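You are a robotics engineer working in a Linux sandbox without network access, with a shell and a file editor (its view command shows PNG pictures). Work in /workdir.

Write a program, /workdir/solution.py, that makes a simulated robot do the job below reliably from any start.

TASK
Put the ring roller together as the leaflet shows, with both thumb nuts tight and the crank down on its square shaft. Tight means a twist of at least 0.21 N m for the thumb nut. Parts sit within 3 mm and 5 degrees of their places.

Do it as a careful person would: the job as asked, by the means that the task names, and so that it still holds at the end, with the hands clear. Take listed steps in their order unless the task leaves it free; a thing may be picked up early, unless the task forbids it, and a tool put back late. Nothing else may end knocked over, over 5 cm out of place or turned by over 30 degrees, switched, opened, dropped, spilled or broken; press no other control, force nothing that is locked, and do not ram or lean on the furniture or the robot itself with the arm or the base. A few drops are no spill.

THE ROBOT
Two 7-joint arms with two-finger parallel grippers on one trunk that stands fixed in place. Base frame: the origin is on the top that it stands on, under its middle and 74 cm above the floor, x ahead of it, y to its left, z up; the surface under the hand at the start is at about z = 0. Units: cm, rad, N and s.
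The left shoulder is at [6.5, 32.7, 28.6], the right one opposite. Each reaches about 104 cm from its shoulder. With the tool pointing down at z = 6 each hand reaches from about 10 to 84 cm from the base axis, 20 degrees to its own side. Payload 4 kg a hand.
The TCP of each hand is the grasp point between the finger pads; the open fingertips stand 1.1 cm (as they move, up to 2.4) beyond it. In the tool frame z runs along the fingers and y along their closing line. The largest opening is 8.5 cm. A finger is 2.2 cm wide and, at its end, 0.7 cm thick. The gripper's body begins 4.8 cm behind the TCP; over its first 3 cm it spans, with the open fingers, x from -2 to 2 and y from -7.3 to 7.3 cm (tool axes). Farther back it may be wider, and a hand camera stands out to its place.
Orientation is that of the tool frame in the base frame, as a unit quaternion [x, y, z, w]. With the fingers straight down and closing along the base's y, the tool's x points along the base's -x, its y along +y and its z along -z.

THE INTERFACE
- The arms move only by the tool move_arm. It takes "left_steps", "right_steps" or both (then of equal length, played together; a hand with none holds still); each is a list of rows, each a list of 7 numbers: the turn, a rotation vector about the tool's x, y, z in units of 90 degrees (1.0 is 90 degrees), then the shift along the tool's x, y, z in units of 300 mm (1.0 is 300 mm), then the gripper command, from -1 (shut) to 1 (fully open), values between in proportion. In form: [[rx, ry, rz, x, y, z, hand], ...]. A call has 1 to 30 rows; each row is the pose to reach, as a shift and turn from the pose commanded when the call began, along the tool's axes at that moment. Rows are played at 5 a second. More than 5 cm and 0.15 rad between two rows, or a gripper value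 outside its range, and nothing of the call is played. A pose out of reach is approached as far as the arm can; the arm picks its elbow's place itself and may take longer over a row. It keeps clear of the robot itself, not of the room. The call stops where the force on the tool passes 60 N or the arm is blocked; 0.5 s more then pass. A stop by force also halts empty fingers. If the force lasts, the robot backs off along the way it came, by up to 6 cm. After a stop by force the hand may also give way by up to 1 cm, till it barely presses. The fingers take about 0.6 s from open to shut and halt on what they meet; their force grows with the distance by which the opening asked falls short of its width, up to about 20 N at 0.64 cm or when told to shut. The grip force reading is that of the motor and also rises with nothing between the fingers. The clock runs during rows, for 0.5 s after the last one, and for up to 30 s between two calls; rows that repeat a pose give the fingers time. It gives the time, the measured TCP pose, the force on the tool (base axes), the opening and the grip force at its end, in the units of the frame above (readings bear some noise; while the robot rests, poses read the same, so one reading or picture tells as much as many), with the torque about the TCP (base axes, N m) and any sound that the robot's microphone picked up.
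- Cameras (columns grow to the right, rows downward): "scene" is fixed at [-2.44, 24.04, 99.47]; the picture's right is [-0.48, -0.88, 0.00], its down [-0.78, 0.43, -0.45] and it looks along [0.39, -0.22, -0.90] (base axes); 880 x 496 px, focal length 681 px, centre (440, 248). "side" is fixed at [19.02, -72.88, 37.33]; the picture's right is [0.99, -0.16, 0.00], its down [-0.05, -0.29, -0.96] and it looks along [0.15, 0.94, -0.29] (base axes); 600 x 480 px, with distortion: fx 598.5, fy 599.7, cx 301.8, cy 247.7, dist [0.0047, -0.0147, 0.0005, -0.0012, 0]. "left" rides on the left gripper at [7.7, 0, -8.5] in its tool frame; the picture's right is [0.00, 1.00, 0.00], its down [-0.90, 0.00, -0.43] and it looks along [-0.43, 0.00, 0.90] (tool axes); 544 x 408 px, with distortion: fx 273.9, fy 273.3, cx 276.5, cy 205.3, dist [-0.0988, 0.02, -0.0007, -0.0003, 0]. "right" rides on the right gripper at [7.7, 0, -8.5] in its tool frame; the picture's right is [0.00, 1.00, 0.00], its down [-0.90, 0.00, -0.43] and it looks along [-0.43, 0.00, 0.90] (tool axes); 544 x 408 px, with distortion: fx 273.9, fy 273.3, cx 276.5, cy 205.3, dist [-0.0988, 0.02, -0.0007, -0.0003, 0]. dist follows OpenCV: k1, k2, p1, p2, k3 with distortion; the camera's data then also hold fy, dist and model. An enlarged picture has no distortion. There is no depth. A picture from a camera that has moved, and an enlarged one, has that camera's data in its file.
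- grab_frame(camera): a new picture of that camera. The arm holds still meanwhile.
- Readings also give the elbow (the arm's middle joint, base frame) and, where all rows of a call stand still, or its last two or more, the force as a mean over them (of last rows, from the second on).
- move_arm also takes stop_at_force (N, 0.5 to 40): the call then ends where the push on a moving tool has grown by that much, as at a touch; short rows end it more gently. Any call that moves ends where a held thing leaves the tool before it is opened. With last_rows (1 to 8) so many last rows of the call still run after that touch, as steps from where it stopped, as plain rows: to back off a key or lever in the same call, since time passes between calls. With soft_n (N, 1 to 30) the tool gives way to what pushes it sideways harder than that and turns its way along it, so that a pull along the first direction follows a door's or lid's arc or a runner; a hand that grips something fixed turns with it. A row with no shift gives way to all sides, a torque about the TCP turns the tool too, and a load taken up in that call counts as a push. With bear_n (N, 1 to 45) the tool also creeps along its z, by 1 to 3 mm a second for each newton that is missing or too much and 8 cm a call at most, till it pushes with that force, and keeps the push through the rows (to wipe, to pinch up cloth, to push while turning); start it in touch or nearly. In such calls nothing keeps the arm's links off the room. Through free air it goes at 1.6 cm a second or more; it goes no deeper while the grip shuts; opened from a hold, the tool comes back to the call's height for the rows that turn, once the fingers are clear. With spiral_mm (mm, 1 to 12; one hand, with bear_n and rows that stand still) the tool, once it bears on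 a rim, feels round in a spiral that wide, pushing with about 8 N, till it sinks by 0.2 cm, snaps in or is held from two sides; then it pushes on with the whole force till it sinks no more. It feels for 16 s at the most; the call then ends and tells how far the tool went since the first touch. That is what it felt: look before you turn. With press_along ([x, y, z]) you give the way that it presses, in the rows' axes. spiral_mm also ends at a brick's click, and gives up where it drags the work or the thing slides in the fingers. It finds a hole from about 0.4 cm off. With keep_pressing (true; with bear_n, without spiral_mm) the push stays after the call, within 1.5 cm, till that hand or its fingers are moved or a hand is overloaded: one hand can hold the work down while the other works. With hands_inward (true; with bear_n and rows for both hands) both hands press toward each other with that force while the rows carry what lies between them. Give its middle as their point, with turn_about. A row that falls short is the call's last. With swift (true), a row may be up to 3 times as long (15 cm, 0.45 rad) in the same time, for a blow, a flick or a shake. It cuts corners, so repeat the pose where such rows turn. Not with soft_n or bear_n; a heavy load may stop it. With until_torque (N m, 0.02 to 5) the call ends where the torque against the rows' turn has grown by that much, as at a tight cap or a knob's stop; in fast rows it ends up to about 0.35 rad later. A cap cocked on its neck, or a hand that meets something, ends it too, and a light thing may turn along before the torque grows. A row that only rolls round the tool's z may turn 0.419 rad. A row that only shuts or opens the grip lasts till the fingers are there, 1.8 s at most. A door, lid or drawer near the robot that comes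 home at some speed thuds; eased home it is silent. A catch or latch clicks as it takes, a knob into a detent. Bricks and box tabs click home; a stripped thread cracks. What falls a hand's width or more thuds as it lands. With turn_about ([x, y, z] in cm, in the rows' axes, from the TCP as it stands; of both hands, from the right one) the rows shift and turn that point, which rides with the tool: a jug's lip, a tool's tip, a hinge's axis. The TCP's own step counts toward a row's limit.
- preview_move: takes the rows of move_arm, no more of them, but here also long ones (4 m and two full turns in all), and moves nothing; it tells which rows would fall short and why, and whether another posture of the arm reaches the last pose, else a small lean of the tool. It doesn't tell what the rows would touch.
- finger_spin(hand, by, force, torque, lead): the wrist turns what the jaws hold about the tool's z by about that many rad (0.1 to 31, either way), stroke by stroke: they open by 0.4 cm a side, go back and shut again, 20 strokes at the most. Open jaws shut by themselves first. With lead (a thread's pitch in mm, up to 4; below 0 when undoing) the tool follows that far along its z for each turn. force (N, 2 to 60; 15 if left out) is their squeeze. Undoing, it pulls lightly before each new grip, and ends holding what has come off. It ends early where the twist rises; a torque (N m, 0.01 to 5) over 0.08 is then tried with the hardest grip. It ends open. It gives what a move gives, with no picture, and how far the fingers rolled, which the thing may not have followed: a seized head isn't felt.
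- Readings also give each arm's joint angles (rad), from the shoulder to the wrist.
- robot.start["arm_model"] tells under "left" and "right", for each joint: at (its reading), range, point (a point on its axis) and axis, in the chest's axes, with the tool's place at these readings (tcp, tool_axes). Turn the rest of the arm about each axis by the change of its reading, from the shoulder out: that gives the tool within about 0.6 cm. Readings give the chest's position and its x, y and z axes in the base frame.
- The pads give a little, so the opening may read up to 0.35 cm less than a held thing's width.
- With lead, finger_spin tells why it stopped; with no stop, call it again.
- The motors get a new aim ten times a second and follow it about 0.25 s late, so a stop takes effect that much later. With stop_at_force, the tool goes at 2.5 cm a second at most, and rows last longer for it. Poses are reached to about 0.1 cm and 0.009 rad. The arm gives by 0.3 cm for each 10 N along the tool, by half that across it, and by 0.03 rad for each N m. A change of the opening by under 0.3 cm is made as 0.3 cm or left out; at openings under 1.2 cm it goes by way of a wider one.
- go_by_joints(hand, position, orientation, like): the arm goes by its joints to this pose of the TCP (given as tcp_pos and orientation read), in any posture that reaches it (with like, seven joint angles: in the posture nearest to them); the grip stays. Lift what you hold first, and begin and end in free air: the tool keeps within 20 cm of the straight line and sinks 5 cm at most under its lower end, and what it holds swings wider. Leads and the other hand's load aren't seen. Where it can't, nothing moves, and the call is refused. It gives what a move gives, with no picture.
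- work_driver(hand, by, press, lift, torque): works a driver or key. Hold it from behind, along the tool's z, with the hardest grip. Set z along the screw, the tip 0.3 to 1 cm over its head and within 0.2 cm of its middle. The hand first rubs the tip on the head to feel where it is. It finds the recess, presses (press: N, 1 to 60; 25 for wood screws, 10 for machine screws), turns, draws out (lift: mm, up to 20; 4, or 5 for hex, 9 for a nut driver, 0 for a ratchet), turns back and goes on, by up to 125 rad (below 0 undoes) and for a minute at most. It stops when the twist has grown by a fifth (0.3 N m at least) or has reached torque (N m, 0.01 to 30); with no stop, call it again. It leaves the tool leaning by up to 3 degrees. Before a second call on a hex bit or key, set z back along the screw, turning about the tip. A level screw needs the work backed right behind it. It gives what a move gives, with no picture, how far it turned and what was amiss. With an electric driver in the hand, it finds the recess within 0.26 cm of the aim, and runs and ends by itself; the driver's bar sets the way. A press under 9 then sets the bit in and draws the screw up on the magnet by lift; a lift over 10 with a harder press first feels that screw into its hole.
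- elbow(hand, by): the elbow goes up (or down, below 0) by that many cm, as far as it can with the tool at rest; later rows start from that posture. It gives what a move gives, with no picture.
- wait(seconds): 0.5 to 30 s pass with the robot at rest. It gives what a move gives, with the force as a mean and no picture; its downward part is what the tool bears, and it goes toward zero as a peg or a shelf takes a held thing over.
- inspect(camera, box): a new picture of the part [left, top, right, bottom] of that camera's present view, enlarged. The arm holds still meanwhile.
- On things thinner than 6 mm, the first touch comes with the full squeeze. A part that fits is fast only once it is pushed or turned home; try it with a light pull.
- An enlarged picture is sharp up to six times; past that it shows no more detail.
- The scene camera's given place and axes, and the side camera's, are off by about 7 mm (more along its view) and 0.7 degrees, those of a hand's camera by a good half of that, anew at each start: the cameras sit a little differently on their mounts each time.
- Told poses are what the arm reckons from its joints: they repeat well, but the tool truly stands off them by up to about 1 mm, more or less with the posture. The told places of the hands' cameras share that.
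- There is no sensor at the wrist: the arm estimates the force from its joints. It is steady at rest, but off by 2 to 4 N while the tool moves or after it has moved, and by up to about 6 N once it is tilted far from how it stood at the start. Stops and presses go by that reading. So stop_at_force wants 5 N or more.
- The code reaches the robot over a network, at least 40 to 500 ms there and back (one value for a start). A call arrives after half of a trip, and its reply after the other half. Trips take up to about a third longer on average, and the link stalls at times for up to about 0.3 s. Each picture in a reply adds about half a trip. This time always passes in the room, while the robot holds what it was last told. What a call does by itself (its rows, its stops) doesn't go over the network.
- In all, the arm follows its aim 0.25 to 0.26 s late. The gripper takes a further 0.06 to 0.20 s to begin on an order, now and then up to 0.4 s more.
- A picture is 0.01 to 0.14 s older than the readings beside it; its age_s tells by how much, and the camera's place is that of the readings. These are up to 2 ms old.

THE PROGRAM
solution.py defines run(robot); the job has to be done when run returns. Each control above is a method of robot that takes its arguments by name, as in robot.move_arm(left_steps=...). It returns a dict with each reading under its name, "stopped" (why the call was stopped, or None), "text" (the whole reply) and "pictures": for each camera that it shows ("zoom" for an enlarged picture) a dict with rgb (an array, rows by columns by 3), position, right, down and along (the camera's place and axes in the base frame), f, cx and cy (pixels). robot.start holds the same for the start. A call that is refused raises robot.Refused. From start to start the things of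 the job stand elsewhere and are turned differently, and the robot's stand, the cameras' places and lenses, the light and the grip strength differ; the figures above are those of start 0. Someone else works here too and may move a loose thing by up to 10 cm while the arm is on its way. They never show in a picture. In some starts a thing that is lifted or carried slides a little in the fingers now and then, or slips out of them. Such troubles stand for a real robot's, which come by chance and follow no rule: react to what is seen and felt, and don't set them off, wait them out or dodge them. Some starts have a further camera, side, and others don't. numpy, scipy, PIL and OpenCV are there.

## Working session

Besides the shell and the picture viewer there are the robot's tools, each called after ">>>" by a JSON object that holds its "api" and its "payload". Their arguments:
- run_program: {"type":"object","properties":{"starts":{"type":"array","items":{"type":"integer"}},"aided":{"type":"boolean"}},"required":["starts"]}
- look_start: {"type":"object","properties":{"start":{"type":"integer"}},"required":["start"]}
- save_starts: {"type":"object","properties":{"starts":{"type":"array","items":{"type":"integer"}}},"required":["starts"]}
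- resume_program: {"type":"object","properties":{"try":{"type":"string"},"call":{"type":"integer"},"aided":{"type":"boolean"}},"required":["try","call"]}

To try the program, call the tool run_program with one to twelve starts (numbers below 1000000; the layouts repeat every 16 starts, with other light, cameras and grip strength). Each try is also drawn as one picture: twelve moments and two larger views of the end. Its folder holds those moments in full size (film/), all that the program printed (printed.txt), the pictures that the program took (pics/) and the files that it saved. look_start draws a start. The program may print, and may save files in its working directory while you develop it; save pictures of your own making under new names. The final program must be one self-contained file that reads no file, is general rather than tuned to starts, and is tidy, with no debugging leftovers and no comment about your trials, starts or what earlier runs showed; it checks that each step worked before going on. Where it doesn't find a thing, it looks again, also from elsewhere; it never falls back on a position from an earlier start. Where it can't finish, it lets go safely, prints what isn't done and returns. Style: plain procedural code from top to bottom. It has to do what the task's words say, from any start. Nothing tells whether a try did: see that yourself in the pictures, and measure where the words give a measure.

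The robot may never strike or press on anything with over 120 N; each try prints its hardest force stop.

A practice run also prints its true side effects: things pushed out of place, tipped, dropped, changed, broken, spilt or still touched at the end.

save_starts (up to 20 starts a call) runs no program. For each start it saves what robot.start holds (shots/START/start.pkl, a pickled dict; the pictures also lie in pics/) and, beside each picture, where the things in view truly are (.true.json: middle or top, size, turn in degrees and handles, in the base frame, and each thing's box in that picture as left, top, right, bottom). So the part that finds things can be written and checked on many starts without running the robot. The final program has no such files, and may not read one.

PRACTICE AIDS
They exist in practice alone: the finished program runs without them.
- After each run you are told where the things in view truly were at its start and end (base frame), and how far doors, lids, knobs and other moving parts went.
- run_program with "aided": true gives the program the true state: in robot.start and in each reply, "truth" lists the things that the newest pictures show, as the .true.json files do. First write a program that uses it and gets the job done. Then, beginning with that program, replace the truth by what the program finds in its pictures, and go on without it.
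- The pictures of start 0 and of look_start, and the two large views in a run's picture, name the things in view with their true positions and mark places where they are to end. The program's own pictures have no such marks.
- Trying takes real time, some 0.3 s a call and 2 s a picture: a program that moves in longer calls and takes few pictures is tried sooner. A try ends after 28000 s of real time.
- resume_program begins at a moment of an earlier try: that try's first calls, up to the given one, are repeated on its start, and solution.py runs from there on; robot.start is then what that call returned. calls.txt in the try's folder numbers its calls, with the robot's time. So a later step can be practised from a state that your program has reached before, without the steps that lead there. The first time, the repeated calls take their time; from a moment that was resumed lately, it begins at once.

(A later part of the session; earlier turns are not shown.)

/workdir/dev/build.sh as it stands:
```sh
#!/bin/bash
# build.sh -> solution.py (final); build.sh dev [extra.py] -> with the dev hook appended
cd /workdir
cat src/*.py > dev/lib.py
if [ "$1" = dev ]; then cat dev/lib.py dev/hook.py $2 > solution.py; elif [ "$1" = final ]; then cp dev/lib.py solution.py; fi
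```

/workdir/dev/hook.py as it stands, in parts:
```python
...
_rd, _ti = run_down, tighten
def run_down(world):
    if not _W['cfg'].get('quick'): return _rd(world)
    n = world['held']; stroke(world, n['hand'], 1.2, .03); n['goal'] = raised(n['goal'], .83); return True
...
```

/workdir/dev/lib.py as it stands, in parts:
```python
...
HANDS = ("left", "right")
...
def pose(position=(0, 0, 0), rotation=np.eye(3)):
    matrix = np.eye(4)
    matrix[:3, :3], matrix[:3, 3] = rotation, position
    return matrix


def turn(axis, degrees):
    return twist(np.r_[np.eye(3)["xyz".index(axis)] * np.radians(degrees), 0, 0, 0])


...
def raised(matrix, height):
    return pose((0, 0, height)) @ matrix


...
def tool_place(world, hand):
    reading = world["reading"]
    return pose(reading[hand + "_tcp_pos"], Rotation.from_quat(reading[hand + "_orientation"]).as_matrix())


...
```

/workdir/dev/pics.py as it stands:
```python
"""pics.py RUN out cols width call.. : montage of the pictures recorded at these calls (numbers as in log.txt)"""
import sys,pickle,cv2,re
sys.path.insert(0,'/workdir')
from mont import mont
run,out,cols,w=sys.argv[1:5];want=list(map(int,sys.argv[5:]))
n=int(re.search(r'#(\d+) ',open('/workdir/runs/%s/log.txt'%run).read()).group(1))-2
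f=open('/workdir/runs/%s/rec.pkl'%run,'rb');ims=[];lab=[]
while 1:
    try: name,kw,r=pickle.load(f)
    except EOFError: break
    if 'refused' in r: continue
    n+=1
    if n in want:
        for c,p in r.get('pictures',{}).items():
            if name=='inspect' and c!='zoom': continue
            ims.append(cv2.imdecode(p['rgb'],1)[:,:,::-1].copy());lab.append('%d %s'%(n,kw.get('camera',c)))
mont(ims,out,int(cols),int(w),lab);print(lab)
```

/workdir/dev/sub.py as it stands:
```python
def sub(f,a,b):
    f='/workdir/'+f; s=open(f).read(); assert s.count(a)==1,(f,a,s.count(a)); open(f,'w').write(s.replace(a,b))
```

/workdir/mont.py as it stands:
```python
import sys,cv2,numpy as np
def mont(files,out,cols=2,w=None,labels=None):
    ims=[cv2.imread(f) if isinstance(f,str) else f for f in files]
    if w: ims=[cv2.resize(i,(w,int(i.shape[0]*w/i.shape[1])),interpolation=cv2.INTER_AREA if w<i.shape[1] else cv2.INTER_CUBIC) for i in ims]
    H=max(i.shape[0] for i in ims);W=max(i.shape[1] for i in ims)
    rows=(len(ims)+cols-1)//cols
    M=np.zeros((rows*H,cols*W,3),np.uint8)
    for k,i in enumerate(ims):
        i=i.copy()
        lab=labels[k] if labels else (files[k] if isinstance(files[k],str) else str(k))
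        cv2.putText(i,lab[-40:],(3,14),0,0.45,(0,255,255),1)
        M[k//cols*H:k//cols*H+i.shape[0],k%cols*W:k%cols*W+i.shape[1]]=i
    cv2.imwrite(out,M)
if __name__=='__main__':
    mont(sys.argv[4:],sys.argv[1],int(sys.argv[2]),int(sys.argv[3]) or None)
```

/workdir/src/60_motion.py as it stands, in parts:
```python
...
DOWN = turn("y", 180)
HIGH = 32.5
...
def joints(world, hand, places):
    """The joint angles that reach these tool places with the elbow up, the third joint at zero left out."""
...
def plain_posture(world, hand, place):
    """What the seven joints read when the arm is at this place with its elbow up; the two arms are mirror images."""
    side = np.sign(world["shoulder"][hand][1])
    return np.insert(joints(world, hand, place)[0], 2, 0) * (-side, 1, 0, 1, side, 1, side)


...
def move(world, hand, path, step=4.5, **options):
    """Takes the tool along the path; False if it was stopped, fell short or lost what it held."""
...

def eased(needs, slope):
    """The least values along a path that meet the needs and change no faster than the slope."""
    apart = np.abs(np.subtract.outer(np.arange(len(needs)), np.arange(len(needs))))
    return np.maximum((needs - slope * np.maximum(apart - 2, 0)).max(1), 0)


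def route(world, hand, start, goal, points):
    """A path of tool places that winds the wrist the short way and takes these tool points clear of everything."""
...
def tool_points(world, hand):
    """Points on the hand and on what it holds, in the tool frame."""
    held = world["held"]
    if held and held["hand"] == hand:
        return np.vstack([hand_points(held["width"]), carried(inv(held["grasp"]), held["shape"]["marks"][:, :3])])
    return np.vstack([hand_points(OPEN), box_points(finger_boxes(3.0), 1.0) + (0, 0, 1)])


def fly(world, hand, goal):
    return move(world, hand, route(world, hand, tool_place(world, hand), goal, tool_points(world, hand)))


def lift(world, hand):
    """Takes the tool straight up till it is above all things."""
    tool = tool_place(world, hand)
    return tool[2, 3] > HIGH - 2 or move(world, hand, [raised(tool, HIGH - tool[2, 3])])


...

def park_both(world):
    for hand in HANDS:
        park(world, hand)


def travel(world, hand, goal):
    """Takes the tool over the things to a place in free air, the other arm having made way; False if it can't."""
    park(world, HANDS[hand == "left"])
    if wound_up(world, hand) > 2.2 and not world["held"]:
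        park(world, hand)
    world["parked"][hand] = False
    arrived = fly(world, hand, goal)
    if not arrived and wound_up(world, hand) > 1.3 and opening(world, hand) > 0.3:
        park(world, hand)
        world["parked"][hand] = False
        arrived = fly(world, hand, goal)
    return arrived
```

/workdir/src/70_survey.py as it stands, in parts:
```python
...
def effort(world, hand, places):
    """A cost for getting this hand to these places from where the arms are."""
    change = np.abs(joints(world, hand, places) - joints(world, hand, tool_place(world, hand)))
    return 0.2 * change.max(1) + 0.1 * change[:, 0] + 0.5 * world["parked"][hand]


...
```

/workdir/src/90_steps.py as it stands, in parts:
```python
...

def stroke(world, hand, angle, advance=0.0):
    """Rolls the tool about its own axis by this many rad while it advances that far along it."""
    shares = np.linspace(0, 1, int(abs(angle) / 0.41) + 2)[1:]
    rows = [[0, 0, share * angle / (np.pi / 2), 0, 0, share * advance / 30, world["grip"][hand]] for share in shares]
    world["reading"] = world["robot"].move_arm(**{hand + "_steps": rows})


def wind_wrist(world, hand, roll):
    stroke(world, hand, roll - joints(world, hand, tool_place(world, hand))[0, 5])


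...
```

```bash
cd /workdir && grep -c -E 'other arm' runs/*/log.txt | grep -v ':0'; echo; grep -c -E 'out of reach' runs/01[4-9]*/log.txt runs/02*/log.txt | grep -v ':0'; echo; grep -h -E 'out of reach' runs/022_start{96,97,98,102,103,107,108,109,110,111}/log.txt | sed -e 's/ w [0-9.]* F [^]]*]//; s/hand out of reach, approached as far as the arm can//' | cut -c1-250 | head -20; grep -n 'route(\|wind_wrist\|wound_up\|plain_posture\|lift(' src/*.py dev/t_*.py dev/hook.py | cut -c1-170; grep -h 'elbow' runs/*/calls.txt | head -3
```

```text
runs/018_start64/log.txt:1
runs/022_start104/log.txt:9

runs/015_start65/log.txt:1
runs/017_start68/log.txt:1
runs/017_start72/log.txt:4
runs/018_start64/log.txt:1
runs/018_start68/log.txt:1
runs/022_start103/log.txt:5
runs/022_start104/log.txt:69
runs/022_start107/log.txt:1
runs/022_start111/log.txt:1

[ 218.4] #94 move_arm right 22  p [21.03, -61.63, 32.08] Mz 0.02 q [-3.1 -0.4 -1.5  1.7 -0.4  1.4  0.5]  right : row 22 (row 22: joint 1 at its end (1 is at the shoulder); short by 2.7 cm and 0.052 rad)
[ 337.6] #146 move_arm right 17  p [21.48, -61.72, 32.37] Mz 0.04 q [-3.1 -0.4 -1.5  1.7 -0.4  1.5  0.5]  right : row 17 (row 17: joint 1 at its end (1 is at the shoulder); short by 2.7 cm and 0.052 rad)
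[ 451.9] #189 move_arm right 22  p [21.35, -61.7, 32.3] Mz 0.04 q [-3.1 -0.4 -1.5  1.7 -0.4  1.4  0.5]  right : row 22 (row 22: joint 1 at its end (1 is at the shoulder); short by 2.7 cm and 0.052 rad)
[ 590.5] #256 move_arm right 17  p [21.38, -61.92, 32.58] Mz 0.04 q [-3.1 -0.4 -1.5  1.7 -0.4  1.5  0.6]  right : row 17 (row 17: joint 1 at its end (1 is at the shoulder); short by 2.5 cm and 0.035 rad)
[ 695.2] #300 move_arm right 22  p [21.36, -61.65, 32.14] Mz 0.01 q [-3.1 -0.4 -1.5  1.7 -0.4  1.4  0.5]  right : row 22 (row 22: joint 1 at its end (1 is at the shoulder); short by 2.7 cm and 0.052 rad)
[ 701.0] #306 move_arm right 17  p [21.46, -61.74, 32.47] Mz -0.03 q [-3.1 -0.4 -1.5  1.7 -0.4  1.5  0.5]  right : row 17 (row 17: joint 1 at its end (1 is at the shoulder); short by 2.6 cm and 0.052 rad)
[   2.0] #1 move_arm left 15  p [34.55, 47.28, 32.92] Mz 0.05 q [ 1.8 -1.1  0.9  1.8  0.9  2.1  3.1]  left : row 6 (row 6: joint 6, 7 at its end (1 is at the shoulder); short by 0.7 cm and 0.035 rad)
src/60_motion.py:29:def plain_posture(world, hand, place):
src/60_motion.py:35:def wound_up(world, hand):
src/60_motion.py:37:    return np.abs(world["reading"][hand + "_joint angles"] - plain_posture(world, hand, tool_place(world, hand))).max()
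src/60_motion.py:120:def route(world, hand, start, goal, points):
src/60_motion.py:153:    return move(world, hand, route(world, hand, tool_place(world, hand), goal, tool_points(world, hand)))
src/60_motion.py:156:def lift(world, hand):
src/60_motion.py:169:    if wound_up(world, hand) > 1.3 and lift(world, hand):
src/60_motion.py:172:                hand=hand, position=place[:3, 3].tolist(), like=plain_posture(world, hand, place).tolist(),
src/60_motion.py:185:    if wound_up(world, hand) > 2.2 and not world["held"]:
src/60_motion.py:189:    if not arrived and wound_up(world, hand) > 1.3 and opening(world, hand) > 0.3:
src/70_survey.py:195:        lift(world, hand)
src/90_steps.py:239:def wind_wrist(world, hand, roll):
src/90_steps.py:251:        wind_wrist(world, hand, -STROKE / 2)
src/90_steps.py:257:    wind_wrist(world, hand, -0.5)
dev/t_logic.py:15:lib.wound_up=lambda *a:0;lib.survey=lambda *a:None;lib.look=lambda *a:None;lib.notice=lambda *a:None;lib.plate_shift=lambda *a:np.eye(4);lib.run_down=li
dev/hook.py:110:    rows = rows_between(T, route(world, hand, T, goal, tool_points(world, hand)), 4.5)[:26]
10 33.3 s elbow
17 50.7 s elbow
24 71.9 s elbow
```

```bash
cd /workdir && cat dev/t_logic.py
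```

```text
from tools import *
W=pickle.load(open('/workdir/dev/worlds.pkl','rb'))
class Fake:
    def __init__(s,w): s.w=w;s.rows=0;s.bad=[]
    def move_arm(s,**kw):
        w=s.w;h='left' if 'left_steps' in kw else 'right';rows=np.array(kw[h+'_steps']);T=tool_place(w,h);prev=np.eye(4);P=[]
        assert len(rows)<=30
        for r in rows:
            D=twist(r[:6]*np.repeat([np.pi/2,30],3));e=untwist(inv(prev)@D);assert norm(e[:3])<.15 and norm(e[3:])<5,e;prev=D;P.append(T@D)
        J=joints(w,h,P);lim=np.array([2.9,2.1,2.52,3,2.03,3.0])
        if (np.abs(J)>lim).any() or J[:,2].min()<.05: s.bad.append('LIMIT%s'%np.round(J[(np.abs(J)/lim).max(1).argmax()],2))
        s.rows+=len(rows)+2.5;T=P[-1];wd=(rows[-1,6]+1)*4.25
        if wd<.01: wd=s.width
        return dict(w['reading'],**{h+'_tcp_pos':T[:3,3],h+'_orientation':Rotation.from_matrix(T[:3,:3]).as_quat(),h+'_gripper_width':wd},stopped=None)
lib.wound_up=lambda *a:0;lib.survey=lambda *a:None;lib.look=lambda *a:None;lib.notice=lambda *a:None;lib.plate_shift=lambda *a:np.eye(4);lib.run_down=lib.tighten=lambda *a:True;lib.read_square=lambda *a:None
def mh(w):
    h=w['held'];h['place']=tool_place(w,h['hand'])@inv(h['grasp']);return True
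lib.measure_held=mh
def cf(w,p): w['things'].append(dict(p,place=p['goal'],seated=True));return True
lib.confirm=cf
co=lib.close_on
def close(w,t,p):
    w['robot'].width=p['width'];aside=norm(p['goal'][:2,3]-w['plate'][:2,3])>7
    J=joints(w,p['hand'],[t['place']@p['grasp'],p['goal']@p['grasp']])
    out.append('%s%s/%s c%.1f t%.0f/%.0f o%.1f%s%s'%(t['kind'],'' if p['cost']<4.5 else np.round(middle_of(t)[:2]).astype(int),p['hand'][0],p['cost'],tilt(t['place']@p['grasp']@DOWN),tilt(p['goal']@p['grasp']@DOWN),p['opening']-p['width'],' w%.1f'%p['width'] if t['kind']=='crank' else '',
       ' ASIDE%s t%.0f'%(np.round(p['goal'][:2,3]).astype(int),tilt(p['goal'])) if aside else ' yaw%.0f'%heading(inv(w['plate'])@p['goal']) if t['kind'] in('crank','drive') else ''))
    return co(w,t,p)
lib.close_on=close
for s in map(int,sys.argv[1:] or range(16)):
    w=fat(W[s]);w['robot']=Fake(w);w['undone']=[];out=[];t0=time.process_time()
    for name,seat in STEPS:
        if not lib.fit_part(w,name,seat): out.append('FAILED '+name);break
    else: out.append('turn %s'%lib.turn_crank(w))
    print(s,'cpu %.0f rows %.0f'%(time.process_time()-t0,w['robot'].rows),' | '.join(out),w['robot'].bad)
```

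```bash
cd /workdir; grep -B4 -A3 'other arm' runs/018_start64/log.txt | grep -v -e inspect -e settle | sed -e 's/ w [0-9.]* F [^]]*]//; s/hand out of reach, approached as far as the arm can//' | cut -c1-260;  dev/lg 022_start107 '#1 ' '#7 ' 260 | sed -e 's/ w [0-9.]* F [^]]*]//'; dev/lg 022_start111 '#1 ' '#7 ' 260 | sed -e 's/ w [0-9.]* F [^]]*]//'; python - <<'E'
import pickle,glob,numpy as np
Q=[]
for f in glob.glob('/workdir/shots/*/start.pkl'):
    s=pickle.load(open(f,'rb'))
    for h in ('left','right'): Q.append(np.r_[s[h+'_joint angles'],s[h+'_tcp_pos']])
np.set_printoptions(suppress=True,precision=2,linewidth=200)
print(np.percentile(Q,[0,5,50,95,100],axis=0))
E
```

```text
[ 175.0]   <measure_held> True change in tool frame [ 0.02  0.21  0.05 -0.07  0.01 -0.04] [0.88 0.88 0.88]
[ 175.0]   <offset> cpu 0.0 (array([0.05, 0.01, 0.21]), array([-0.03,  0.03]), 'h -0.3')
[ 175.0]   <lower_onto_seat> cpu 0.4 True
[ 177.5] #80 move_arm left 1  p [27.14, -0.21, 5.23] Mz 0.03 q [ 1.6  1.1  0.3  1.4  0.3  1.5 -2.6]  
[ 178.8] #81 move_arm left 3  p [25.96, -2.23, 6.44] Mz 0.07 q [ 1.6  1.2  0.3  1.3  0.3  1.5 -2.6]  left : row 2 (row 2: the arm would meet the other arm; short by 2.0 cm and 0.0 rad)
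[ 178.8]   <plate_shift> cpu 0.1 [ 0.    0.   -0.01 -0.03  0.12 -0.01]
[   1.0] #1 mv left 1  p [40.42, 43.96, 32.58] Mz 0.0 q [ 0.6  0.2  1.1  1.7 -0.2  1.4 -2.6]  
[   5.1] #2 mv left 15  p [20.0, 64.0, 32.45] Mz -0.07 q [-0.3  0.1  0.9  1.7 -0.1  1.4  0.1]  
[  10.8] #3 mv right 22  p [34.36, -47.89, 33.1] Mz 0.03 q [ 0.2  0.   0.7  1.8 -0.   1.4  0.7]  
[  13.8] #4 mv right 10  p [19.97, -64.03, 32.4] Mz -0.01 q [-0.1  0.1  1.2  1.7 -0.1  1.4  0.2]  
[  13.8]   <find_leaflet> leaflet[65.28 28.9  13.3 ] t0 h4 q24.25 s0.00
[  13.8]   <search> ['plate[31.72 26.27  2.28] t1 h1 q0.86 s1.00']
[  21.4] #6 mv right 22  p [32.95, 20.97, 23.93] Mz -0.06 q [ 1.2  0.8  0.1  0.9 -0.1  1.4 -1.6]  
[  22.8] #7 mv right 1  p [33.46, 25.29, 23.35] Mz 0.03 q [ 1.2  0.9  0.1  0.7 -0.1  1.6 -1.6]  
[   2.0] #1 mv left 15  p [34.55, 47.28, 32.92] Mz 0.05 q [ 1.8 -1.1  0.9  1.8  0.9  2.1  3.1]  left hand out of reach, approached as far as the arm can: row 6 (row 6: joint 6, 7 at its end (1 is at the shoulder); short by 0.7 cm and
[  11.7] #2 go_by_joints left 0 {'hand': 'left', 'position': [19.990000000000002, 63.98, 32.5], 'like': [-1.1466019188911298, 0.08048429217716457, 0.0, 1.717574412434379, 5.850184542172587e-17, 1.3435339489782498, 0.012137905094815273], 'orientation': [0.84339
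[  17.1] #3 mv right 22  p [33.61, -49.2, 33.3] Mz -0.13 q [ 0.1  0.   0.6  1.8 -0.   1.4  0.8]  
[  20.0] #4 mv right 10  p [19.94, -64.06, 32.45] Mz -0.03 q [-0.2  0.1  1.1  1.7 -0.1  1.4  0.2]  
[  20.0]   <find_leaflet> leaflet[60.88 15.5  13.3 ] t0 h4 q21.85 s0.00
[  20.0]   <search> ['plate[30.47 15.15  3.4 ] t1 h0 q0.82 s1.00']
[  26.9] #6 mv right 20  p [32.34, 14.24, 23.57] Mz -0.13 q [ 1.1  0.6  0.1  1.2 -0.   1.3 -1.6]  
[[ -0.91  -0.84  -1.57   0.64  -0.54   1.2   -2.79  32.83 -59.8   26.75]
 [ -0.59  -0.55  -1.27   0.98  -0.37   1.25  -2.65  36.19 -38.75  27.2 ]
 [  0.3    0.33  -0.12   1.51   0.07   1.43   2.39  41.97   2.6   32.08]
 [  2.     0.62   1.26   1.72   0.58   1.66   2.69  51.54  48.56  37.29]
 [  2.36   0.84   1.53   1.82   0.82   1.82   2.9   54.34  62.78  37.74]]
```

```bash
cd /workdir && python - <<'E'
import sys;sys.path.insert(0,'dev')
from sub import sub
f='src/60_motion.py'
sub(f,'''def plain_posture(world, hand, place):
    """What the seven joints read when the arm is at this place with its elbow up; the two arms are mirror images."""
    side = np.sign(world["shoulder"][hand][1])
    return np.insert(joints(world, hand, place)[0], 2, 0) * (-side, 1, 0, 1, side, 1, side)


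def wound_up(world, hand):
    """By how many rad the arm has strayed from its plain posture."""
    return np.abs(world["reading"][hand + "_joint angles"] - plain_posture(world, hand, tool_place(world, hand))).max()
''','''def joints_now(world, hand):
    """The joint angles for where the tool is, with the wrist rolled as far as it really is, even past half a turn."""
    angles = joints(world, hand, tool_place(world, hand))[0]
    roll = world["reading"][hand + "_joint angles"][6] * np.sign(world["shoulder"][hand][1])
    angles[5] = np.unwrap([roll, angles[5]])[1]
    return angles


def as_read(world, hand, angles):
    """What the seven joints read at these angles with the elbow up; the two arms are mirror images."""
    side = np.sign(world["shoulder"][hand][1])
    return np.insert(angles, 2, 0) * (-side, 1, 0, 1, side, 1, side)


def wound_up(world, hand):
    """By how many rad the arm has strayed from its posture with the elbow up."""
    return np.abs(world["reading"][hand + "_joint angles"] - as_read(world, hand, joints_now(world, hand))).max()
''')
sub(f,'''def route(world, hand, start, goal, points):
    """A path of tool places that winds the wrist the short way and takes these tool points clear of everything."""
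    angles = joints(world, hand, [start, goal])
''','''def route(world, hand, goal, points):
    """A path of tool places that never overwinds the wrist and takes these tool points clear of everything."""
    start, angles = tool_place(world, hand), np.vstack([joints_now(world, hand), joints(world, hand, goal)])
''')
sub(f,'''route(world, hand, tool_place(world, hand), goal, tool_points(world, hand))''','''route(world, hand, goal, tool_points(world, hand))''')
s=open(f).read()
i=s.index('def lift(');j=s.index('def park_both')
s=s[:i]+'''def lift(world, hand):
    """Takes the tool straight up till it is above all things, if need be with the wrist eased and the elbow raised."""
    for stuck in (False, True):
        if stuck:
            wind_wrist(world, hand, np.clip(joints_now(world, hand)[5], -1.5, 1.5))
            world["reading"] = world["robot"].elbow(hand=hand, by=30)
        tool = tool_place(world, hand)
        if tool[2, 3] > HIGH - 2 or move(world, hand, [raised(tool, HIGH - tool[2, 3])]):
            return True
    return False


def park(world, hand):
    """Takes the arm out to its side, by its joints if it has wound itself up; False if it doesn't get there."""
    side = np.sign(world["shoulder"][hand][1])
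    place = pose((*world["shoulder"][hand][:2] + (14, 31 * side), HIGH)) @ turn("z", 180 + 65 * side) @ DOWN
    for _ in range(2):
        if world["parked"][hand]:
            break
        fly(world, hand, place)
        if lift(world, hand) and wound_up(world, hand) > 1.3:
            with suppress(world["robot"].Refused):
                world["reading"] = world["robot"].go_by_joints(
                    hand=hand, like=as_read(world, hand, joints(world, hand, place)[0]).tolist(),
                    position=place[:3, 3].tolist(), orientation=Rotation.from_matrix(place[:3, :3]).as_quat().tolist())
        world["parked"][hand] = norm((tool_place(world, hand) - place)[:3, 3]) < 10
    return world["parked"][hand]


'''+s[j:]
open(f,'w').write(s)
sub(f,'''    park(world, HANDS[hand == "left"])
''','''    if not park(world, HANDS[hand == "left"]):
        return False
''')
g='src/90_steps.py'
s=open(g).read();i=s.index('def stroke(');j=s.index('def run_down')
block=s[i:j];open(g,'w').write(s[:i]+s[j:])
block=block.replace('joints(world, hand, tool_place(world, hand))[0, 5]','joints_now(world, hand)[5]')
sub(f,'def eased(',block+'def eased(')
sub('src/70_survey.py','joints(world, hand, places) - joints(world, hand, tool_place(world, hand))','joints(world, hand, places) - joints_now(world, hand)')
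sub('dev/hook.py','route(world, hand, T, goal,','route(world, hand, goal,')
sub('dev/t_logic.py',"h+'_gripper_width':wd}","h+'_gripper_width':wd,h+'_joint angles':as_read(w,h,J[-1])}")
E
dev/build.sh lib; awk 'length>120' src/*.py; grep -n -E 'STEP' runs/022_start107/log.txt; dev/lg 022_start107 'STEP 6' 'STEP 8' 190 | grep -v -E 'finger_spin|mv (left|right) (1|10) ' | sed -e 's/ Mz.*q \[[^]]*\]//' | head -120
```

```text
64:[  77.2] === STEP 0 bush after call 33
132:[ 143.5] === STEP 1 bush after call 67
164:[ 167.9] === STEP 2 roller after call 82
198:[ 201.6] === STEP 3 roller after call 99
232:[ 238.8] === STEP 4 drive after call 116
264:[ 263.6] === STEP 5 bridge after call 131
296:[ 292.3] === STEP 6 nut after call 146
400:[ 477.9] === STEP 7 nut after call 215
743:[ 924.8] === STEP 8 crank after call 394
[ 292.3] === STEP 6 nut after call 146
[ 292.3]   <survey> ['crank[44.48  3.16  3.57] t21 h59 q0.79 s1.00', 'nut[46.08 25.78  0.75] t0 h-0 q0.75 s1.00', 'nut[23.76 63.24  0.75] t0 h-0 q0.78 s0.76', 'bush[28.16 30.47  3.75] t0 h4 
[ 292.3]   <best_plan> None
[ 292.3]   <best_plan> nut left c5.3 open5.0 w3.0 g[0.   0.   2.55] tilt 0/0 goal[44. 16.  0.] t0 h-90
[ 292.3]   <best_plan> nut left c5.3 open5.0 w3.0 g[0.   0.   2.55] tilt 0/0 goal[44. 16.  0.] t0 h-90
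[ 300.8] #147 mv right 22  p [21.86, -60.65, 31.27] w 4.24 F [1.0, -0.8, -0.1]  
[ 304.4] #149 mv left 6  p [23.77, 63.19, 9.5] w 5.0 F [-1.4, -1.0, -0.3]  
[ 304.4]   <best_plan> nut left c4.6 open5.0 w3.0 g[0.   0.   2.55] tilt 0/0 goal[44. 16.  0.] t0 h-90
[ 309.4] #151 mv left 2 {'saf': 12} p [23.72, 63.63, 2.58] w 5.0 F [-0.7, -1.8, 2.3]  
[ 311.5]   <close_on> True
[ 311.5]   <pick> True
[ 311.5]   <best_plan> nut left c4.6 open8.5 w3.0 g[0.   0.   2.55] tilt 0/0 goal[44. 16.  0.] t0 h-90
[ 315.7] #153 mv left 14  p [43.87, 15.84, 5.52] w 3.0 F [0.4, 0.0, 0.0]  
[ 315.7]   <measure_held> True change in tool frame [ 0.06  0.03  0.   -0.17  0.03 -0.02] [0.82 0.82 0.82]
[ 322.7] #158 mv left 3  p [44.15, 16.04, 9.55] w 4.0 F [-0.5, 0.1, -0.4]  
[ 322.7]   <set_down> None
[ 322.7]   <set_aside> True
[ 322.7]   <survey> ['crank[44.48  3.16  3.57] t21 h59 q0.79 s1.00', 'nut[46.08 25.78  0.75] t0 h-0 q0.75 s1.00', 'bush[28.16 30.47  3.75] t0 h4 q0.86 s0.91', 'bush[28.16 21.47  3.75] t0 h30
[ 322.7]   <best_plan> nut right c2.2 open5.0 w3.0 g[0.   0.   2.55] tilt 0/0 goal[28.16 30.47  6.5 ] t0 h-75
[ 322.7]   <best_plan> nut right c2.2 open5.0 w3.0 g[0.   0.   2.55] tilt 0/0 goal[28.16 30.47  6.5 ] t0 h-75
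[ 328.4] #160 mv left 15  p [20.19, 63.96, 32.57] w 4.0 F [-0.7, -1.7, -0.7]  
[ 334.6] #161 mv right 22  p [44.28, 15.92, 9.46] w 5.04 F [0.5, 1.1, 0.3]  
[ 334.6]   <best_plan> nut right c1.1 open5.0 w3.0 g[0.   0.   2.55] tilt 0/0 goal[28.16 30.47  6.5 ] t0 h-75
[ 339.2] #163 mv right 2 {'saf': 12} p [43.98, 16.07, 2.6] w 5.04 F [-0.2, -0.1, 0.3]  
[ 340.8]   <close_on> True
[ 340.8]   <pick> True
[ 340.8]   <offset> (array([21.33, -6.49,  0.05]), array([ 15.76, -14.37]), 'h -92.7')
[ 343.3] #165 mv right 7  p [28.22, 30.52, 11.99] w 3.0 F [-1.0, -0.1, -0.2]  
[ 343.3]   <measure_held> True change in tool frame [-0.07  0.06 -0.01 -0.05 -0.01 -0.05] [0.87 0.88 0.88]
[ 343.3]   <plate_shift> [-0.   -0.    0.   -0.02 -0.01  0.01]
[ 348.7]   <measure_held> True change in tool frame [-0.08  0.12 -0.    0.02 -0.02  0.01] [0.89 0.88 0.88]
[ 348.7]   <offset> (array([0.03, 0.89, 0.11]), array([-0.02,  0.02]), 'h -0.3')
[ 348.7]   <lower_onto_seat> True
[ 355.7] #174 mv right 8  p [28.21, 30.38, 9.87] w 3.92 F [-1.1, -0.7, 0.0]  
[ 458.5] #210 mv right 6  p [28.1, 30.43, 9.07] w 3.92 F [0.8, -1.1, -1.2]  
[ 458.5]   <run_down> True
[ 474.9]   <tighten> True
[ 477.9] #213 mv right 3  p [28.14, 30.44, 16.15] w 5.48 F [1.2, -0.2, -0.6]  
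[ 477.9]   <plate_shift> [-0.   -0.   -0.01 -0.04 -0.02  0.01]
[ 477.9]   <offset> (array([0.06, 0.16, 0.21]), array([-0.05,  0.03]), 'h 3.0')
[ 477.9]   <confirm> (True, 'nut[28.16 30.47  7.25] t0 h-72 q0.86 s1.00')
[ 477.9] === STEP 7 nut after call 215
[ 477.9]   <survey> ['crank[44.48  3.16  3.57] t21 h59 q0.79 s1.00', 'nut[46.08 25.78  0.75] t0 h-0 q0.75 s1.00', 'bush[28.16 30.47  3.75] t0 h4 q0.86 s0.91', 'bush[28.16 21.47  3.75] t0 h30
[ 477.9]   <best_plan> nut right c2.7 open5.0 w3.0 g[0.   0.   2.55] tilt 0/0 goal[28.16 21.47  6.5 ] t0 h15
[ 477.9]   <best_plan> nut right c2.7 open5.0 w3.0 g[0.   0.   2.55] tilt 0/0 goal[28.16 21.47  6.5 ] t0 h15
[ 481.7] #216 mv right 6  p [46.32, 25.84, 9.68] w 5.0 F [0.1, -1.1, 0.4]  
[ 481.7]   <best_plan> nut right c2.6 open5.0 w3.0 g[0.   0.   2.55] tilt 0/0 goal[28.16 21.47  6.5 ] t0 h45
[ 486.4] #218 mv right 2 {'saf': 12} p [45.8, 25.75, 2.35] w 4.96 F [1.1, 1.2, -0.1]  
[ 487.8]   <close_on> True
[ 487.8]   <pick> True
[ 487.8]   <offset> (array([18.36, -6.49,  0.04]), array([17.84,  4.32]), 'h -0.2')
[ 489.5] #220 mv right 8  p [38.96, 24.11, 13.3] w 0.0 F [-0.7, 0.4, 0.6] STOP4 the held thing left the tool; the commanded pose is now the 
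[ 493.8] #223 mv right 3  p [38.91, 24.03, 20.31] w 1.0 F [0.4, -1.5, 0.7]  
[ 493.8]   <lower_onto_seat> False
[ 493.8]   <plate_shift> [-0.    0.   -0.   -0.06 -0.01  0.  ]
[ 493.8]   <offset> (array([ 0.08, -0.33,  0.11]), array([0.02, 0.07]), 'h -0.9')
[ 497.6] #226 mv right 3  p [28.46, 21.97, 25.82] w 8.52 F [1.7, 0.1, -0.5]  
[ 497.6]   <plate_shift> [0.   0.   0.   0.01 0.02 0.  ]
[ 497.6]   <offset> (array([0.17, 0.01, 0.22]), array([ 0.08, -0.15]), 'h -0.6')
[ 497.6]   <confirm> (False, 'nut[28.16 21.47  7.25] t0 h45 q0.83 s1.00')
[ 505.5] #229 mv right 22  p [21.7, -61.01, 32.08] w 8.52 F [-0.1, 0.0, -0.3]  
[ 506.7]   <search> ['nut[48.81 28.42  0.75] t0 h-0 q0.70 s1.00']
[ 506.7]   <survey> ['crank[44.48  3.16  3.57] t21 h59 q0.79 s1.00', 'bush[28.16 30.47  3.75] t0 h4 q0.86 s0.91', 'bush[28.16 21.47  3.75] t0 h30 q0.88 s0.89', 'roller[28.16 30.47  3.8 ] t0 
[ 506.7]   <best_plan> nut left c3.6 open5.0 w3.0 g[0.   0.   2.55] tilt 0/0 goal[28.16 21.47  6.5 ] t0 h-15
[ 506.7]   <best_plan> nut left c3.6 open5.0 w3.0 g[0.   0.   2.55] tilt 0/0 goal[28.16 21.47  6.5 ] t0 h-15
[ 512.9] #233 mv left 13  p [48.77, 28.47, 9.59] w 5.0 F [0.3, -0.9, 2.2]  
[ 512.9]   <best_plan> None
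[ 512.9]   <pick> False
[ 512.9]   <survey> ['crank[44.48  3.16  3.57] t21 h59 q0.79 s1.00', 'bush[28.16 30.47  3.75] t0 h4 q0.86 s0.91', 'bush[28.16 21.47  3.75] t0 h30 q0.88 s0.89', 'roller[28.16 30.47  3.8 ] t0 
[ 512.9]   <best_plan> None
[ 512.9]   <best_plan> nut right c30.1 open3.9 w3.0 g[ 0.    1.17 -1.07] tilt 45/45 goal[23.35  8.38  1.5 ] t90 h60
[ 512.9]   <best_plan> nut right c30.1 open3.9 w3.0 g[ 0.    1.17 -1.07] tilt 45/45 goal[23.35  8.38  1.5 ] t90 h60
[ 520.7] #235 mv left 13  p [19.99, 63.84, 32.49] w 5.0 F [-1.3, 0.5, 0.7]  
[ 526.8] #236 mv right 22  p [47.97, 19.29, 14.01] w 3.96 F [0.7, 0.3, -3.1]  
[ 528.3] #237 mv right 2  p [48.25, 22.42, 7.68] w 3.96 F [1.4, 1.2, -1.2]  
[ 528.3]   <best_plan> nut right c30.5 open4.4 w3.0 g[-0.82  0.82 -1.07] tilt 45/45 goal[23.35  8.38  1.5 ] t90 h60
[ 534.5] #239 mv right 11  p [43.88, 24.86, 7.46] w 4.44 F [0.7, -0.6, -3.2]  
[ 534.5]   <best_plan> nut left c31.3 open3.9 w3.0 g[ 0.    1.17 -1.07] tilt 45/45 goal[24.65  7.62  1.5 ] t90 h-120
[ 542.9] #241 mv right 22  p [33.87, -56.93, 27.37] w 4.44 F [0.3, -1.1, -0.5]  
[ 544.7] #242 mv right 4  p [19.97, -64.01, 32.59] w 4.44 F [0.4, 0.5, 0.9]  
[ 549.6] #243 mv left 15  p [47.92, 22.41, 7.7] w 3.92 F [0.3, -0.9, -0.3]  
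[ 549.6]   <best_plan> nut left c30.1 open3.9 w3.0 g[ 0.    1.17 -1.07] tilt 45/45 goal[24.65  7.62  1.5 ] t90 h-120
[ 555.5] #245 mv left 2 {'saf': 12} p [48.69, 27.47, 2.53] w 3.92 F [0.3, -2.0, -0.2]  
[ 556.9]   <close_on> True
[ 556.9]   <pick> True
[ 556.9]   <best_plan> nut left c28.1 open8.5 w3.0 g[ 0.    1.17 -1.07] tilt 45/45 goal[24.65  7.62  1.5 ] t90 h-120
[ 561.8] #247 mv left 20  p [25.52, 7.29, 5.75] w 0.0 F [-1.5, 1.0, -1.0] STOP20 the held thing left the tool; the commanded pose is now the 
[ 566.0] #250 mv left 3  p [29.85, 4.72, 10.69] w 1.0 F [-0.4, 1.0, -1.0]  
[ 566.0]   <set_down> None
[ 566.0]   <set_aside> True
[ 571.3] #251 mv left 18  p [20.09, 63.82, 32.63] w 1.0 F [-0.6, 0.1, 0.9]  
[ 571.3]   <search> ['bush[21.73  8.77  1.75] t180 h-180 q0.63 s1.00']
[ 576.1] #254 mv right 4  p [22.2, -49.23, 32.09] w 8.52 F [-0.5, -1.0, 1.4]  
[ 580.4] #256 mv right 12  p [21.9, -2.26, 32.25] w 8.52 F [-0.2, -0.2, 1.3]  
[ 586.3] #258 mv right 17  p [20.45, -64.02, 32.45] w 8.52 F [1.1, -0.2, -0.2]  
[ 589.4] #259 mv left 4  p [22.26, 49.05, 32.06] w 8.52 F [-0.9, -0.7, -0.1]  
[ 593.1] #261 mv left 6  p [44.15, 39.01, 32.18] w 8.52 F [-1.4, 0.4, -0.5]  
[ 593.1]   <search> ['nut[21.45  8.84  0.75] t180 h-1 q0.63 s1.00']
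[ 593.1]   <survey> ['crank[44.48  3.16  3.57] t21 h59 q0.79 s1.00', 'bush[28.16 30.47  3.75] t0 h4 q0.86 s0.91', 'bush[28.16 21.47  3.75] t0 h30 q0.88 s0.89', 'roller[28.16 30.47  3.8 ] t0 
[ 593.1]   <best_plan> None
[ 593.1]   <best_plan> nut right c27.7 open5.0 w3.0 g[ 1.17  0.   -1.07] tilt 45/45 goal[21.35  8.38  1.5 ] t90 h87
[ 593.1]   <best_plan> nut right c27.7 open5.0 w3.0 g[ 1.17  0.   -1.07] tilt 45/45 goal[21.35  8.38  1.5 ] t90 h87
[ 600.0] #264 mv left 8  p [20.05, 64.06, 32.52] w 8.52 F [-0.4, -1.9, 0.4]  
[ 605.7] #265 mv right 20  p [27.76, 8.59, 7.34] w 5.04 F [0.3, 0.5, 1.2]  
[ 605.7]   <best_plan> nut right c26.7 open5.0 w3.0 g[ 1.17  0.   -1.07] tilt 45/45 goal[21.35  8.38  1.5 ] t90 h87
[ 611.6] #267 mv right 2 {'saf': 12} p [22.46, 8.66, 2.5] w 5.04 F [0.4, -0.6, 3.2]  
[ 613.9]   <close_on> True
[ 613.9]   <pick> True
[ 613.9]   <best_plan> nut right c26.6 open8.5 w3.0 g[ 1.17  0.   -1.07] tilt 45/45 goal[21.35  8.38  1.5 ] t90 h87
[ 615.5] #269 mv right 17  p [19.57, 4.33, 7.56] w 0.0 F [-0.7, -1.0, 1.4] STOP4 the held thing left the tool; the commanded pose is now the 
[ 619.6] #272 mv right 3  p [24.0, 5.43, 12.86] w 1.0 F [-0.3, -1.2, 2.3]  
[ 619.6]   <set_down> None
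[ 619.6]   <set_aside> True
[ 625.1] #273 mv right 19  p [20.07, -63.88, 32.46] w 1.0 F [1.8, 0.4, 0.2]  
[ 625.1]   <search> ['bush[21.42  8.77  1.75] t180 h-180 q0.65 s1.00']
[ 630.1] #276 mv right 4  p [22.25, -49.1, 32.12] w 8.52 F [-0.3, -0.1, 0.2]  
[ 634.2] #278 mv right 12  p [21.92, -2.4, 32.39] w 8.52 F [0.6, -0.4, -1.3]  
[ 639.7] #280 mv right 17  p [20.18, -64.1, 32.3] w 8.52 F [0.8, 0.6, -0.9]  
[ 642.3] #281 mv left 4  p [22.35, 48.89, 32.04] w 8.52 F [-1.3, 1.2, 0.1]  
[ 645.9] #283 mv left 6  p [44.17, 38.82, 32.05] w 8.52 F [-1.1, -0.8, -0.1]  
```

```bash
cd /workdir && dev/lg 022_start107 '645.9. #283' 'STEP 8' 170 | grep -v -E 'finger_spin|mv (left|right) (1|10) |survey' | sed -e 's/ Mz.*q \[[^]]*\]//' | head -70; python dev/replay.py 022_start107 215 225 228; cat dev/t_flip.py | head -30
```

```text
[ 645.9] #283 mv left 6  p [44.17, 38.82, 32.05] w 8.52 F [-1.1, -0.8, -0.1]  
[ 650.0] #285 mv left 8  p [20.15, 63.97, 32.49] w 8.52 F [-0.8, -1.1, 0.0]  
[ 653.4] #286 mv right 8  p [44.11, -39.13, 31.98] w 8.52 F [-0.7, 0.0, -0.2]  
[ 657.7] #288 mv right 9  p [14.13, -18.32, 31.97] w 8.52 F [0.0, 0.4, -0.9]  
[ 657.7]   <search> ['nut[21.07  8.71  0.75] t180 h0 q0.74 s1.00']
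[ 657.7]   <best_plan> None
[ 657.7]   <best_plan> nut right c26.9 open5.0 w3.0 g[ 1.17  0.   -1.07] tilt 45/45 goal[21.35  8.38  1.5 ] t90 h87
[ 657.7]   <best_plan> nut right c26.9 open5.0 w3.0 g[ 1.17  0.   -1.07] tilt 45/45 goal[21.35  8.38  1.5 ] t90 h87
[ 663.7]   <best_plan> nut right c26.8 open5.0 w3.0 g[ 1.17  0.   -1.07] tilt 45/45 goal[19.35  8.38  1.5 ] t90 h87
[ 669.8] #293 mv right 2 {'saf': 12} p [22.13, 8.72, 2.54] w 5.0 F [0.0, -1.0, 1.5]  
[ 672.0]   <close_on> True
[ 672.0]   <pick> True
[ 672.0]   <best_plan> nut right c26.7 open8.5 w3.0 g[ 1.17  0.   -1.07] tilt 45/45 goal[19.35  8.38  1.5 ] t90 h87
[ 673.8] #295 mv right 17  p [18.54, 3.24, 7.57] w 0.0 F [0.4, -0.4, 1.6] STOP4 the held thing left the tool; the commanded
[ 678.0] #298 mv right 3  p [22.76, 4.85, 13.02] w 1.0 F [-0.3, -0.7, 1.6]  
[ 678.0]   <set_down> None
[ 678.0]   <set_aside> True
[ 683.5] #299 mv right 19  p [20.1, -63.95, 32.51] w 1.0 F [-0.7, 0.0, 1.6]  
[ 683.5]   <search> ['bush[21.79  7.71  1.75] t180 h180 q0.64 s1.00']
[ 688.1] #302 mv right 4  p [22.18, -49.19, 32.11] w 8.52 F [1.8, -1.2, 1.0]  
[ 694.6] #304 mv right 12  p [21.84, -2.46, 32.24] w 8.52 F [0.8, 0.9, 0.5]  
[ 701.0] #306 mv right 17  p [21.46, -61.74, 32.47] w 8.52 F [0.3, 0.4, 0.4]  right hand out of reach, approached as far a
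[ 707.0] #307 go_by_joints right 0 {'hand': 'right', 'position': [20.0132, -63.9976, 32.5], 'like': [-1.14660191889113, 0.08043020523495303, 0.0, 1.7173080224286834, -5.5
[ 709.5] #308 mv left 4  p [22.19, 49.01, 32.04] w 8.52 F [-1.7, -0.1, 0.5]  
[ 713.3] #310 mv left 6  p [44.2, 38.99, 32.05] w 8.52 F [-1.1, -0.3, -0.1]  
[ 717.5] #312 mv left 8  p [20.1, 63.84, 32.63] w 8.52 F [-1.6, 1.3, 0.3]  
[ 720.8] #313 mv right 8  p [44.22, -39.23, 32.05] w 8.52 F [1.1, -0.5, -0.6]  
[ 724.5] #315 mv right 9  p [13.85, -18.53, 31.91] w 8.52 F [1.3, -0.7, 1.1]  
[ 724.5]   <search> ['nut[21.46  7.66  0.75] t180 h-1 q0.75 s1.00']
[ 724.5]   <best_plan> None
[ 724.5]   <best_plan> nut right c26.9 open5.0 w3.0 g[ 1.17  0.   -1.07] tilt 45/45 goal[21.35  8.38  1.5 ] t90 h87
[ 724.5]   <best_plan> nut right c26.9 open5.0 w3.0 g[ 1.17  0.   -1.07] tilt 45/45 goal[21.35  8.38  1.5 ] t90 h87
[ 731.1]   <best_plan> nut right c26.6 open5.0 w3.0 g[ 1.17  0.   -1.07] tilt 45/45 goal[21.35  8.38  1.5 ] t90 h87
[ 736.9] #320 mv right 2 {'saf': 12} p [22.5, 7.62, 2.49] w 5.04 F [1.1, 0.3, 3.2]  
[ 738.9]   <close_on> True
[ 738.9]   <pick> True
[ 738.9]   <best_plan> nut right c26.6 open8.5 w3.0 g[ 1.17  0.   -1.07] tilt 45/45 goal[21.35  8.38  1.5 ] t90 h87
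[ 743.4] #322 mv right 17  p [20.45, 8.97, 5.71] w 2.92 F [1.2, -1.2, -1.3]  
[ 743.4]   <measure_held> True change in tool frame [-0.03  4.15  0.14 -0.1   0.03 -0.17] [0.75 0.87 0.82]
[ 751.1] #327 mv right 3  p [16.7, 11.13, 7.77] w 3.96 F [0.6, -0.7, -1.2]  
[ 751.1]   <set_down> None
[ 751.1]   <set_aside> True
[ 751.1]   <best_plan> None
[ 751.1]   <best_plan> nut right c9.1 open5.0 w3.0 g[1.48 0.   2.58] tilt 45/45 goal[22.  8.  0.] t0 h150
[ 751.1]   <best_plan> nut right c9.1 open5.0 w3.0 g[1.48 0.   2.58] tilt 45/45 goal[22.  8.  0.] t0 h150
[ 757.2] #329 mv right 18  p [27.84, 4.63, 7.88] w 5.08 F [1.4, -0.4, 0.1]  
[ 757.2]   <best_plan> nut right c8.7 open5.0 w3.0 g[1.48 0.   2.58] tilt 45/45 goal[22.  8.  0.] t0 h150
[ 765.7] #331 mv right 2 {'saf': 12} p [23.62, 6.99, 3.11] w 5.04 F [-0.8, -0.1, 0.6]  
[ 767.2]   <close_on> True
[ 767.2]   <pick> True
[ 767.2]   <best_plan> nut right c7.6 open8.5 w3.0 g[1.48 0.   2.58] tilt 45/45 goal[22.  8.  0.] t0 h150
[ 772.1] #333 mv right 18  p [20.65, 8.78, 5.6] w 2.92 F [1.5, -0.8, -2.0]  
[ 772.1]   <measure_held> True change in tool frame [ 0.02 -0.18  0.06  0.19  0.05  0.16] [0.89 0.88 0.88]
[ 780.6] #338 mv right 3  p [16.24, 11.35, 7.44] w 3.96 F [1.1, -1.1, -0.8]  
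[ 780.6]   <set_down> None
[ 780.6]   <set_aside> True
[ 780.6]   <best_plan> nut right c1.1 open5.0 w3.0 g[-0.    0.    2.55] tilt 0/0 goal[28.16 21.47  6.5 ] t0 h-180
[ 780.6]   <best_plan> nut right c1.1 open5.0 w3.0 g[-0.    0.    2.55] tilt 0/0 goal[28.16 21.47  6.5 ] t0 h-180
[ 784.6]   <best_plan> nut right c0.9 open5.0 w3.0 g[-0.    0.    2.55] tilt 0/0 goal[28.16 21.47  6.5 ] t0 h165
[ 789.1] #342 mv right 2 {'saf': 12} p [21.97, 7.87, 2.48] w 5.04 F [1.0, -1.0, 0.2]  
[ 791.2]   <close_on> True
[ 791.2]   <pick> True
[ 791.2]   <offset> (array([14.9 , -6.5 ,  0.02]), array([ -6.2 , -13.55]), 'h 148.2')
[ 793.3] #344 mv right 6  p [28.22, 21.48, 12.04] w 2.92 F [-0.6, -0.1, -0.7]  
[ 793.3]   <measure_held> True change in tool frame [-0.02 -0.01 -0.   -0.06 -0.03 -0.13] [0.86 0.86 0.86]
[ 793.3]   <plate_shift> [-0.   -0.    0.01 -0.01  0.03  0.01]
[ 798.8]   <measure_held> True change in tool frame [ 0.06  0.14 -0.    0.    0.04 -0.03] [0.86 0.86 0.86]
[ 798.8]   <offset> (array([0.02, 0.92, 0.03]), array([0.01, 0.01]), 'h -0.2')
[ 798.8]   <lower_onto_seat> True
[ 806.3] #353 mv right 9  p [28.13, 21.52, 9.89] w 3.96 F [0.4, -0.7, -1.3]  
225 nut[28.06 21.53  6.92] t0 h44 q0.28 s0.86
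228 nut[28.33 21.44  7.27] t0 h44 q0.31 s1.00
"""every close view of a loose nut: quality upright against upside down, with the truth"""
from tools import *
import multiprocessing as mp
def one(d):
    R=records(d);w=world_of(d);out=[];seen=set()
    fixed=[t for t in w['things'] if t['kind'] in('plate','leaflet')]
    for i,(n,k,r) in enumerate(R):
        if n!='inspect' or i<23: continue
        tr=[t for t in r.get('truth') or [] if 'nut' in t['name'] and t['centre'][2]<1]
        if not tr: continue
        v,rgb=view_at(w,R,i)
        for t in tr:
            c=np.array(t['centre']);sc=v['f']/max(depth(v,c),1);key=(k['camera'],tuple(c.round()),round(sc),t['tilt'])
            if key in seen or sc<11: continue
            seen.add(key);up=pose((*c[:2],0));dn=pose((*c[:2],1.5))@turn('x',180)
            a,b=(measure(v,'nut',p,ON_LEVEL,fixed) for p in(up,dn))
            if a['share']<.6: continue
            s=[tilt(settle(v,'nut',p,fixed)['place']) for p in(up,dn)]
            out.append((d,i,k['camera'],round(sc),t['tilt'],round(a['quality'],2),round(b['quality'],2),np.round(s)))
    return out
if __name__=='__main__':
    res=sum(mp.Pool(2).map(one,sys.argv[1:],1),[])
    for r in res:
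        if r[4]>90 or r[5]-r[6]<.05 or r[7].max()>20: print(*r)
    for cam in('scene','hand'):
        x=[r[5]-r[6] for r in res if r[4]<90 and (r[2]=='scene')==(cam=='scene')];print(cam,len(x),np.percentile(x,(0,5,25,50,100)))
```

```bash
cd /workdir && grep -H 'held thing left' runs/01[4-9]*/log.txt runs/02*/log.txt | sed -e 's/ F [^]]*]//; s/ Mz.*q \[[^]]*\]//; s/runs.//; s/.log.txt//; s/the held thing left.*//' | cut -c1-160; python dev/pics.py 022_start107 v/a.png 3 600 266 292 319 323 332 334
```

```text
015_start79:[ 663.8] #274 move_arm right 16  p [15.81, 13.8, 9.03] w 0.0 stopped in row 3 (right hand): 
016_start83:[ 341.2] #184 move_arm right 13  p [26.16, 3.95, 12.9] w 0.0 stopped in row 9 (right hand): 
017_start66:[ 105.5] #48 move_arm right 18  p [26.83, 24.16, 7.93] w 0.0 stopped in row 4 (right hand): 
018_start70:[ 274.8] #162 move_arm left 20  p [17.0, -11.17, 7.7] w 0.0 stopped in row 4 (left hand): 
022_start103:[ 811.1] #356 move_arm left 9  p [29.77, 4.52, 11.52] w 0.0 stopped in row 8 (left hand): 
022_start107:[  91.9] #38 move_arm right 6  p [20.09, 28.52, 9.33] w 0.0 stopped in row 4 (right hand): 
022_start107:[ 489.5] #220 move_arm right 8  p [38.96, 24.11, 13.3] w 0.0 stopped in row 4 (right hand): 
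022_start107:[ 561.8] #247 move_arm left 20  p [25.52, 7.29, 5.75] w 0.0 stopped in row 20 (left hand): 
022_start107:[ 615.5] #269 move_arm right 17  p [19.57, 4.33, 7.56] w 0.0 stopped in row 4 (right hand): 
022_start107:[ 673.8] #295 move_arm right 17  p [18.54, 3.24, 7.57] w 0.0 stopped in row 4 (right hand): 
022_start107:[ 954.1] #404 move_arm left 22  p [42.68, 3.14, 9.48] w 0.0 stopped in row 4 (left hand): 
022_start109:[ 187.6] #100 move_arm left 8  p [29.83, -14.48, 11.2] w 0.0 stopped in row 5 (left hand): 
022_start97:[ 192.0] #115 move_arm left 8  p [22.24, -18.88, 7.74] w 0.0 stopped in row 3 (left hand): 
022_start98:[ 568.5] #238 move_arm right 15  p [38.67, -34.5, 9.83] w 0.0 stopped in row 4 (right hand): 
['266 right', '292 right', '319 right', '323 right', '334 right']
```

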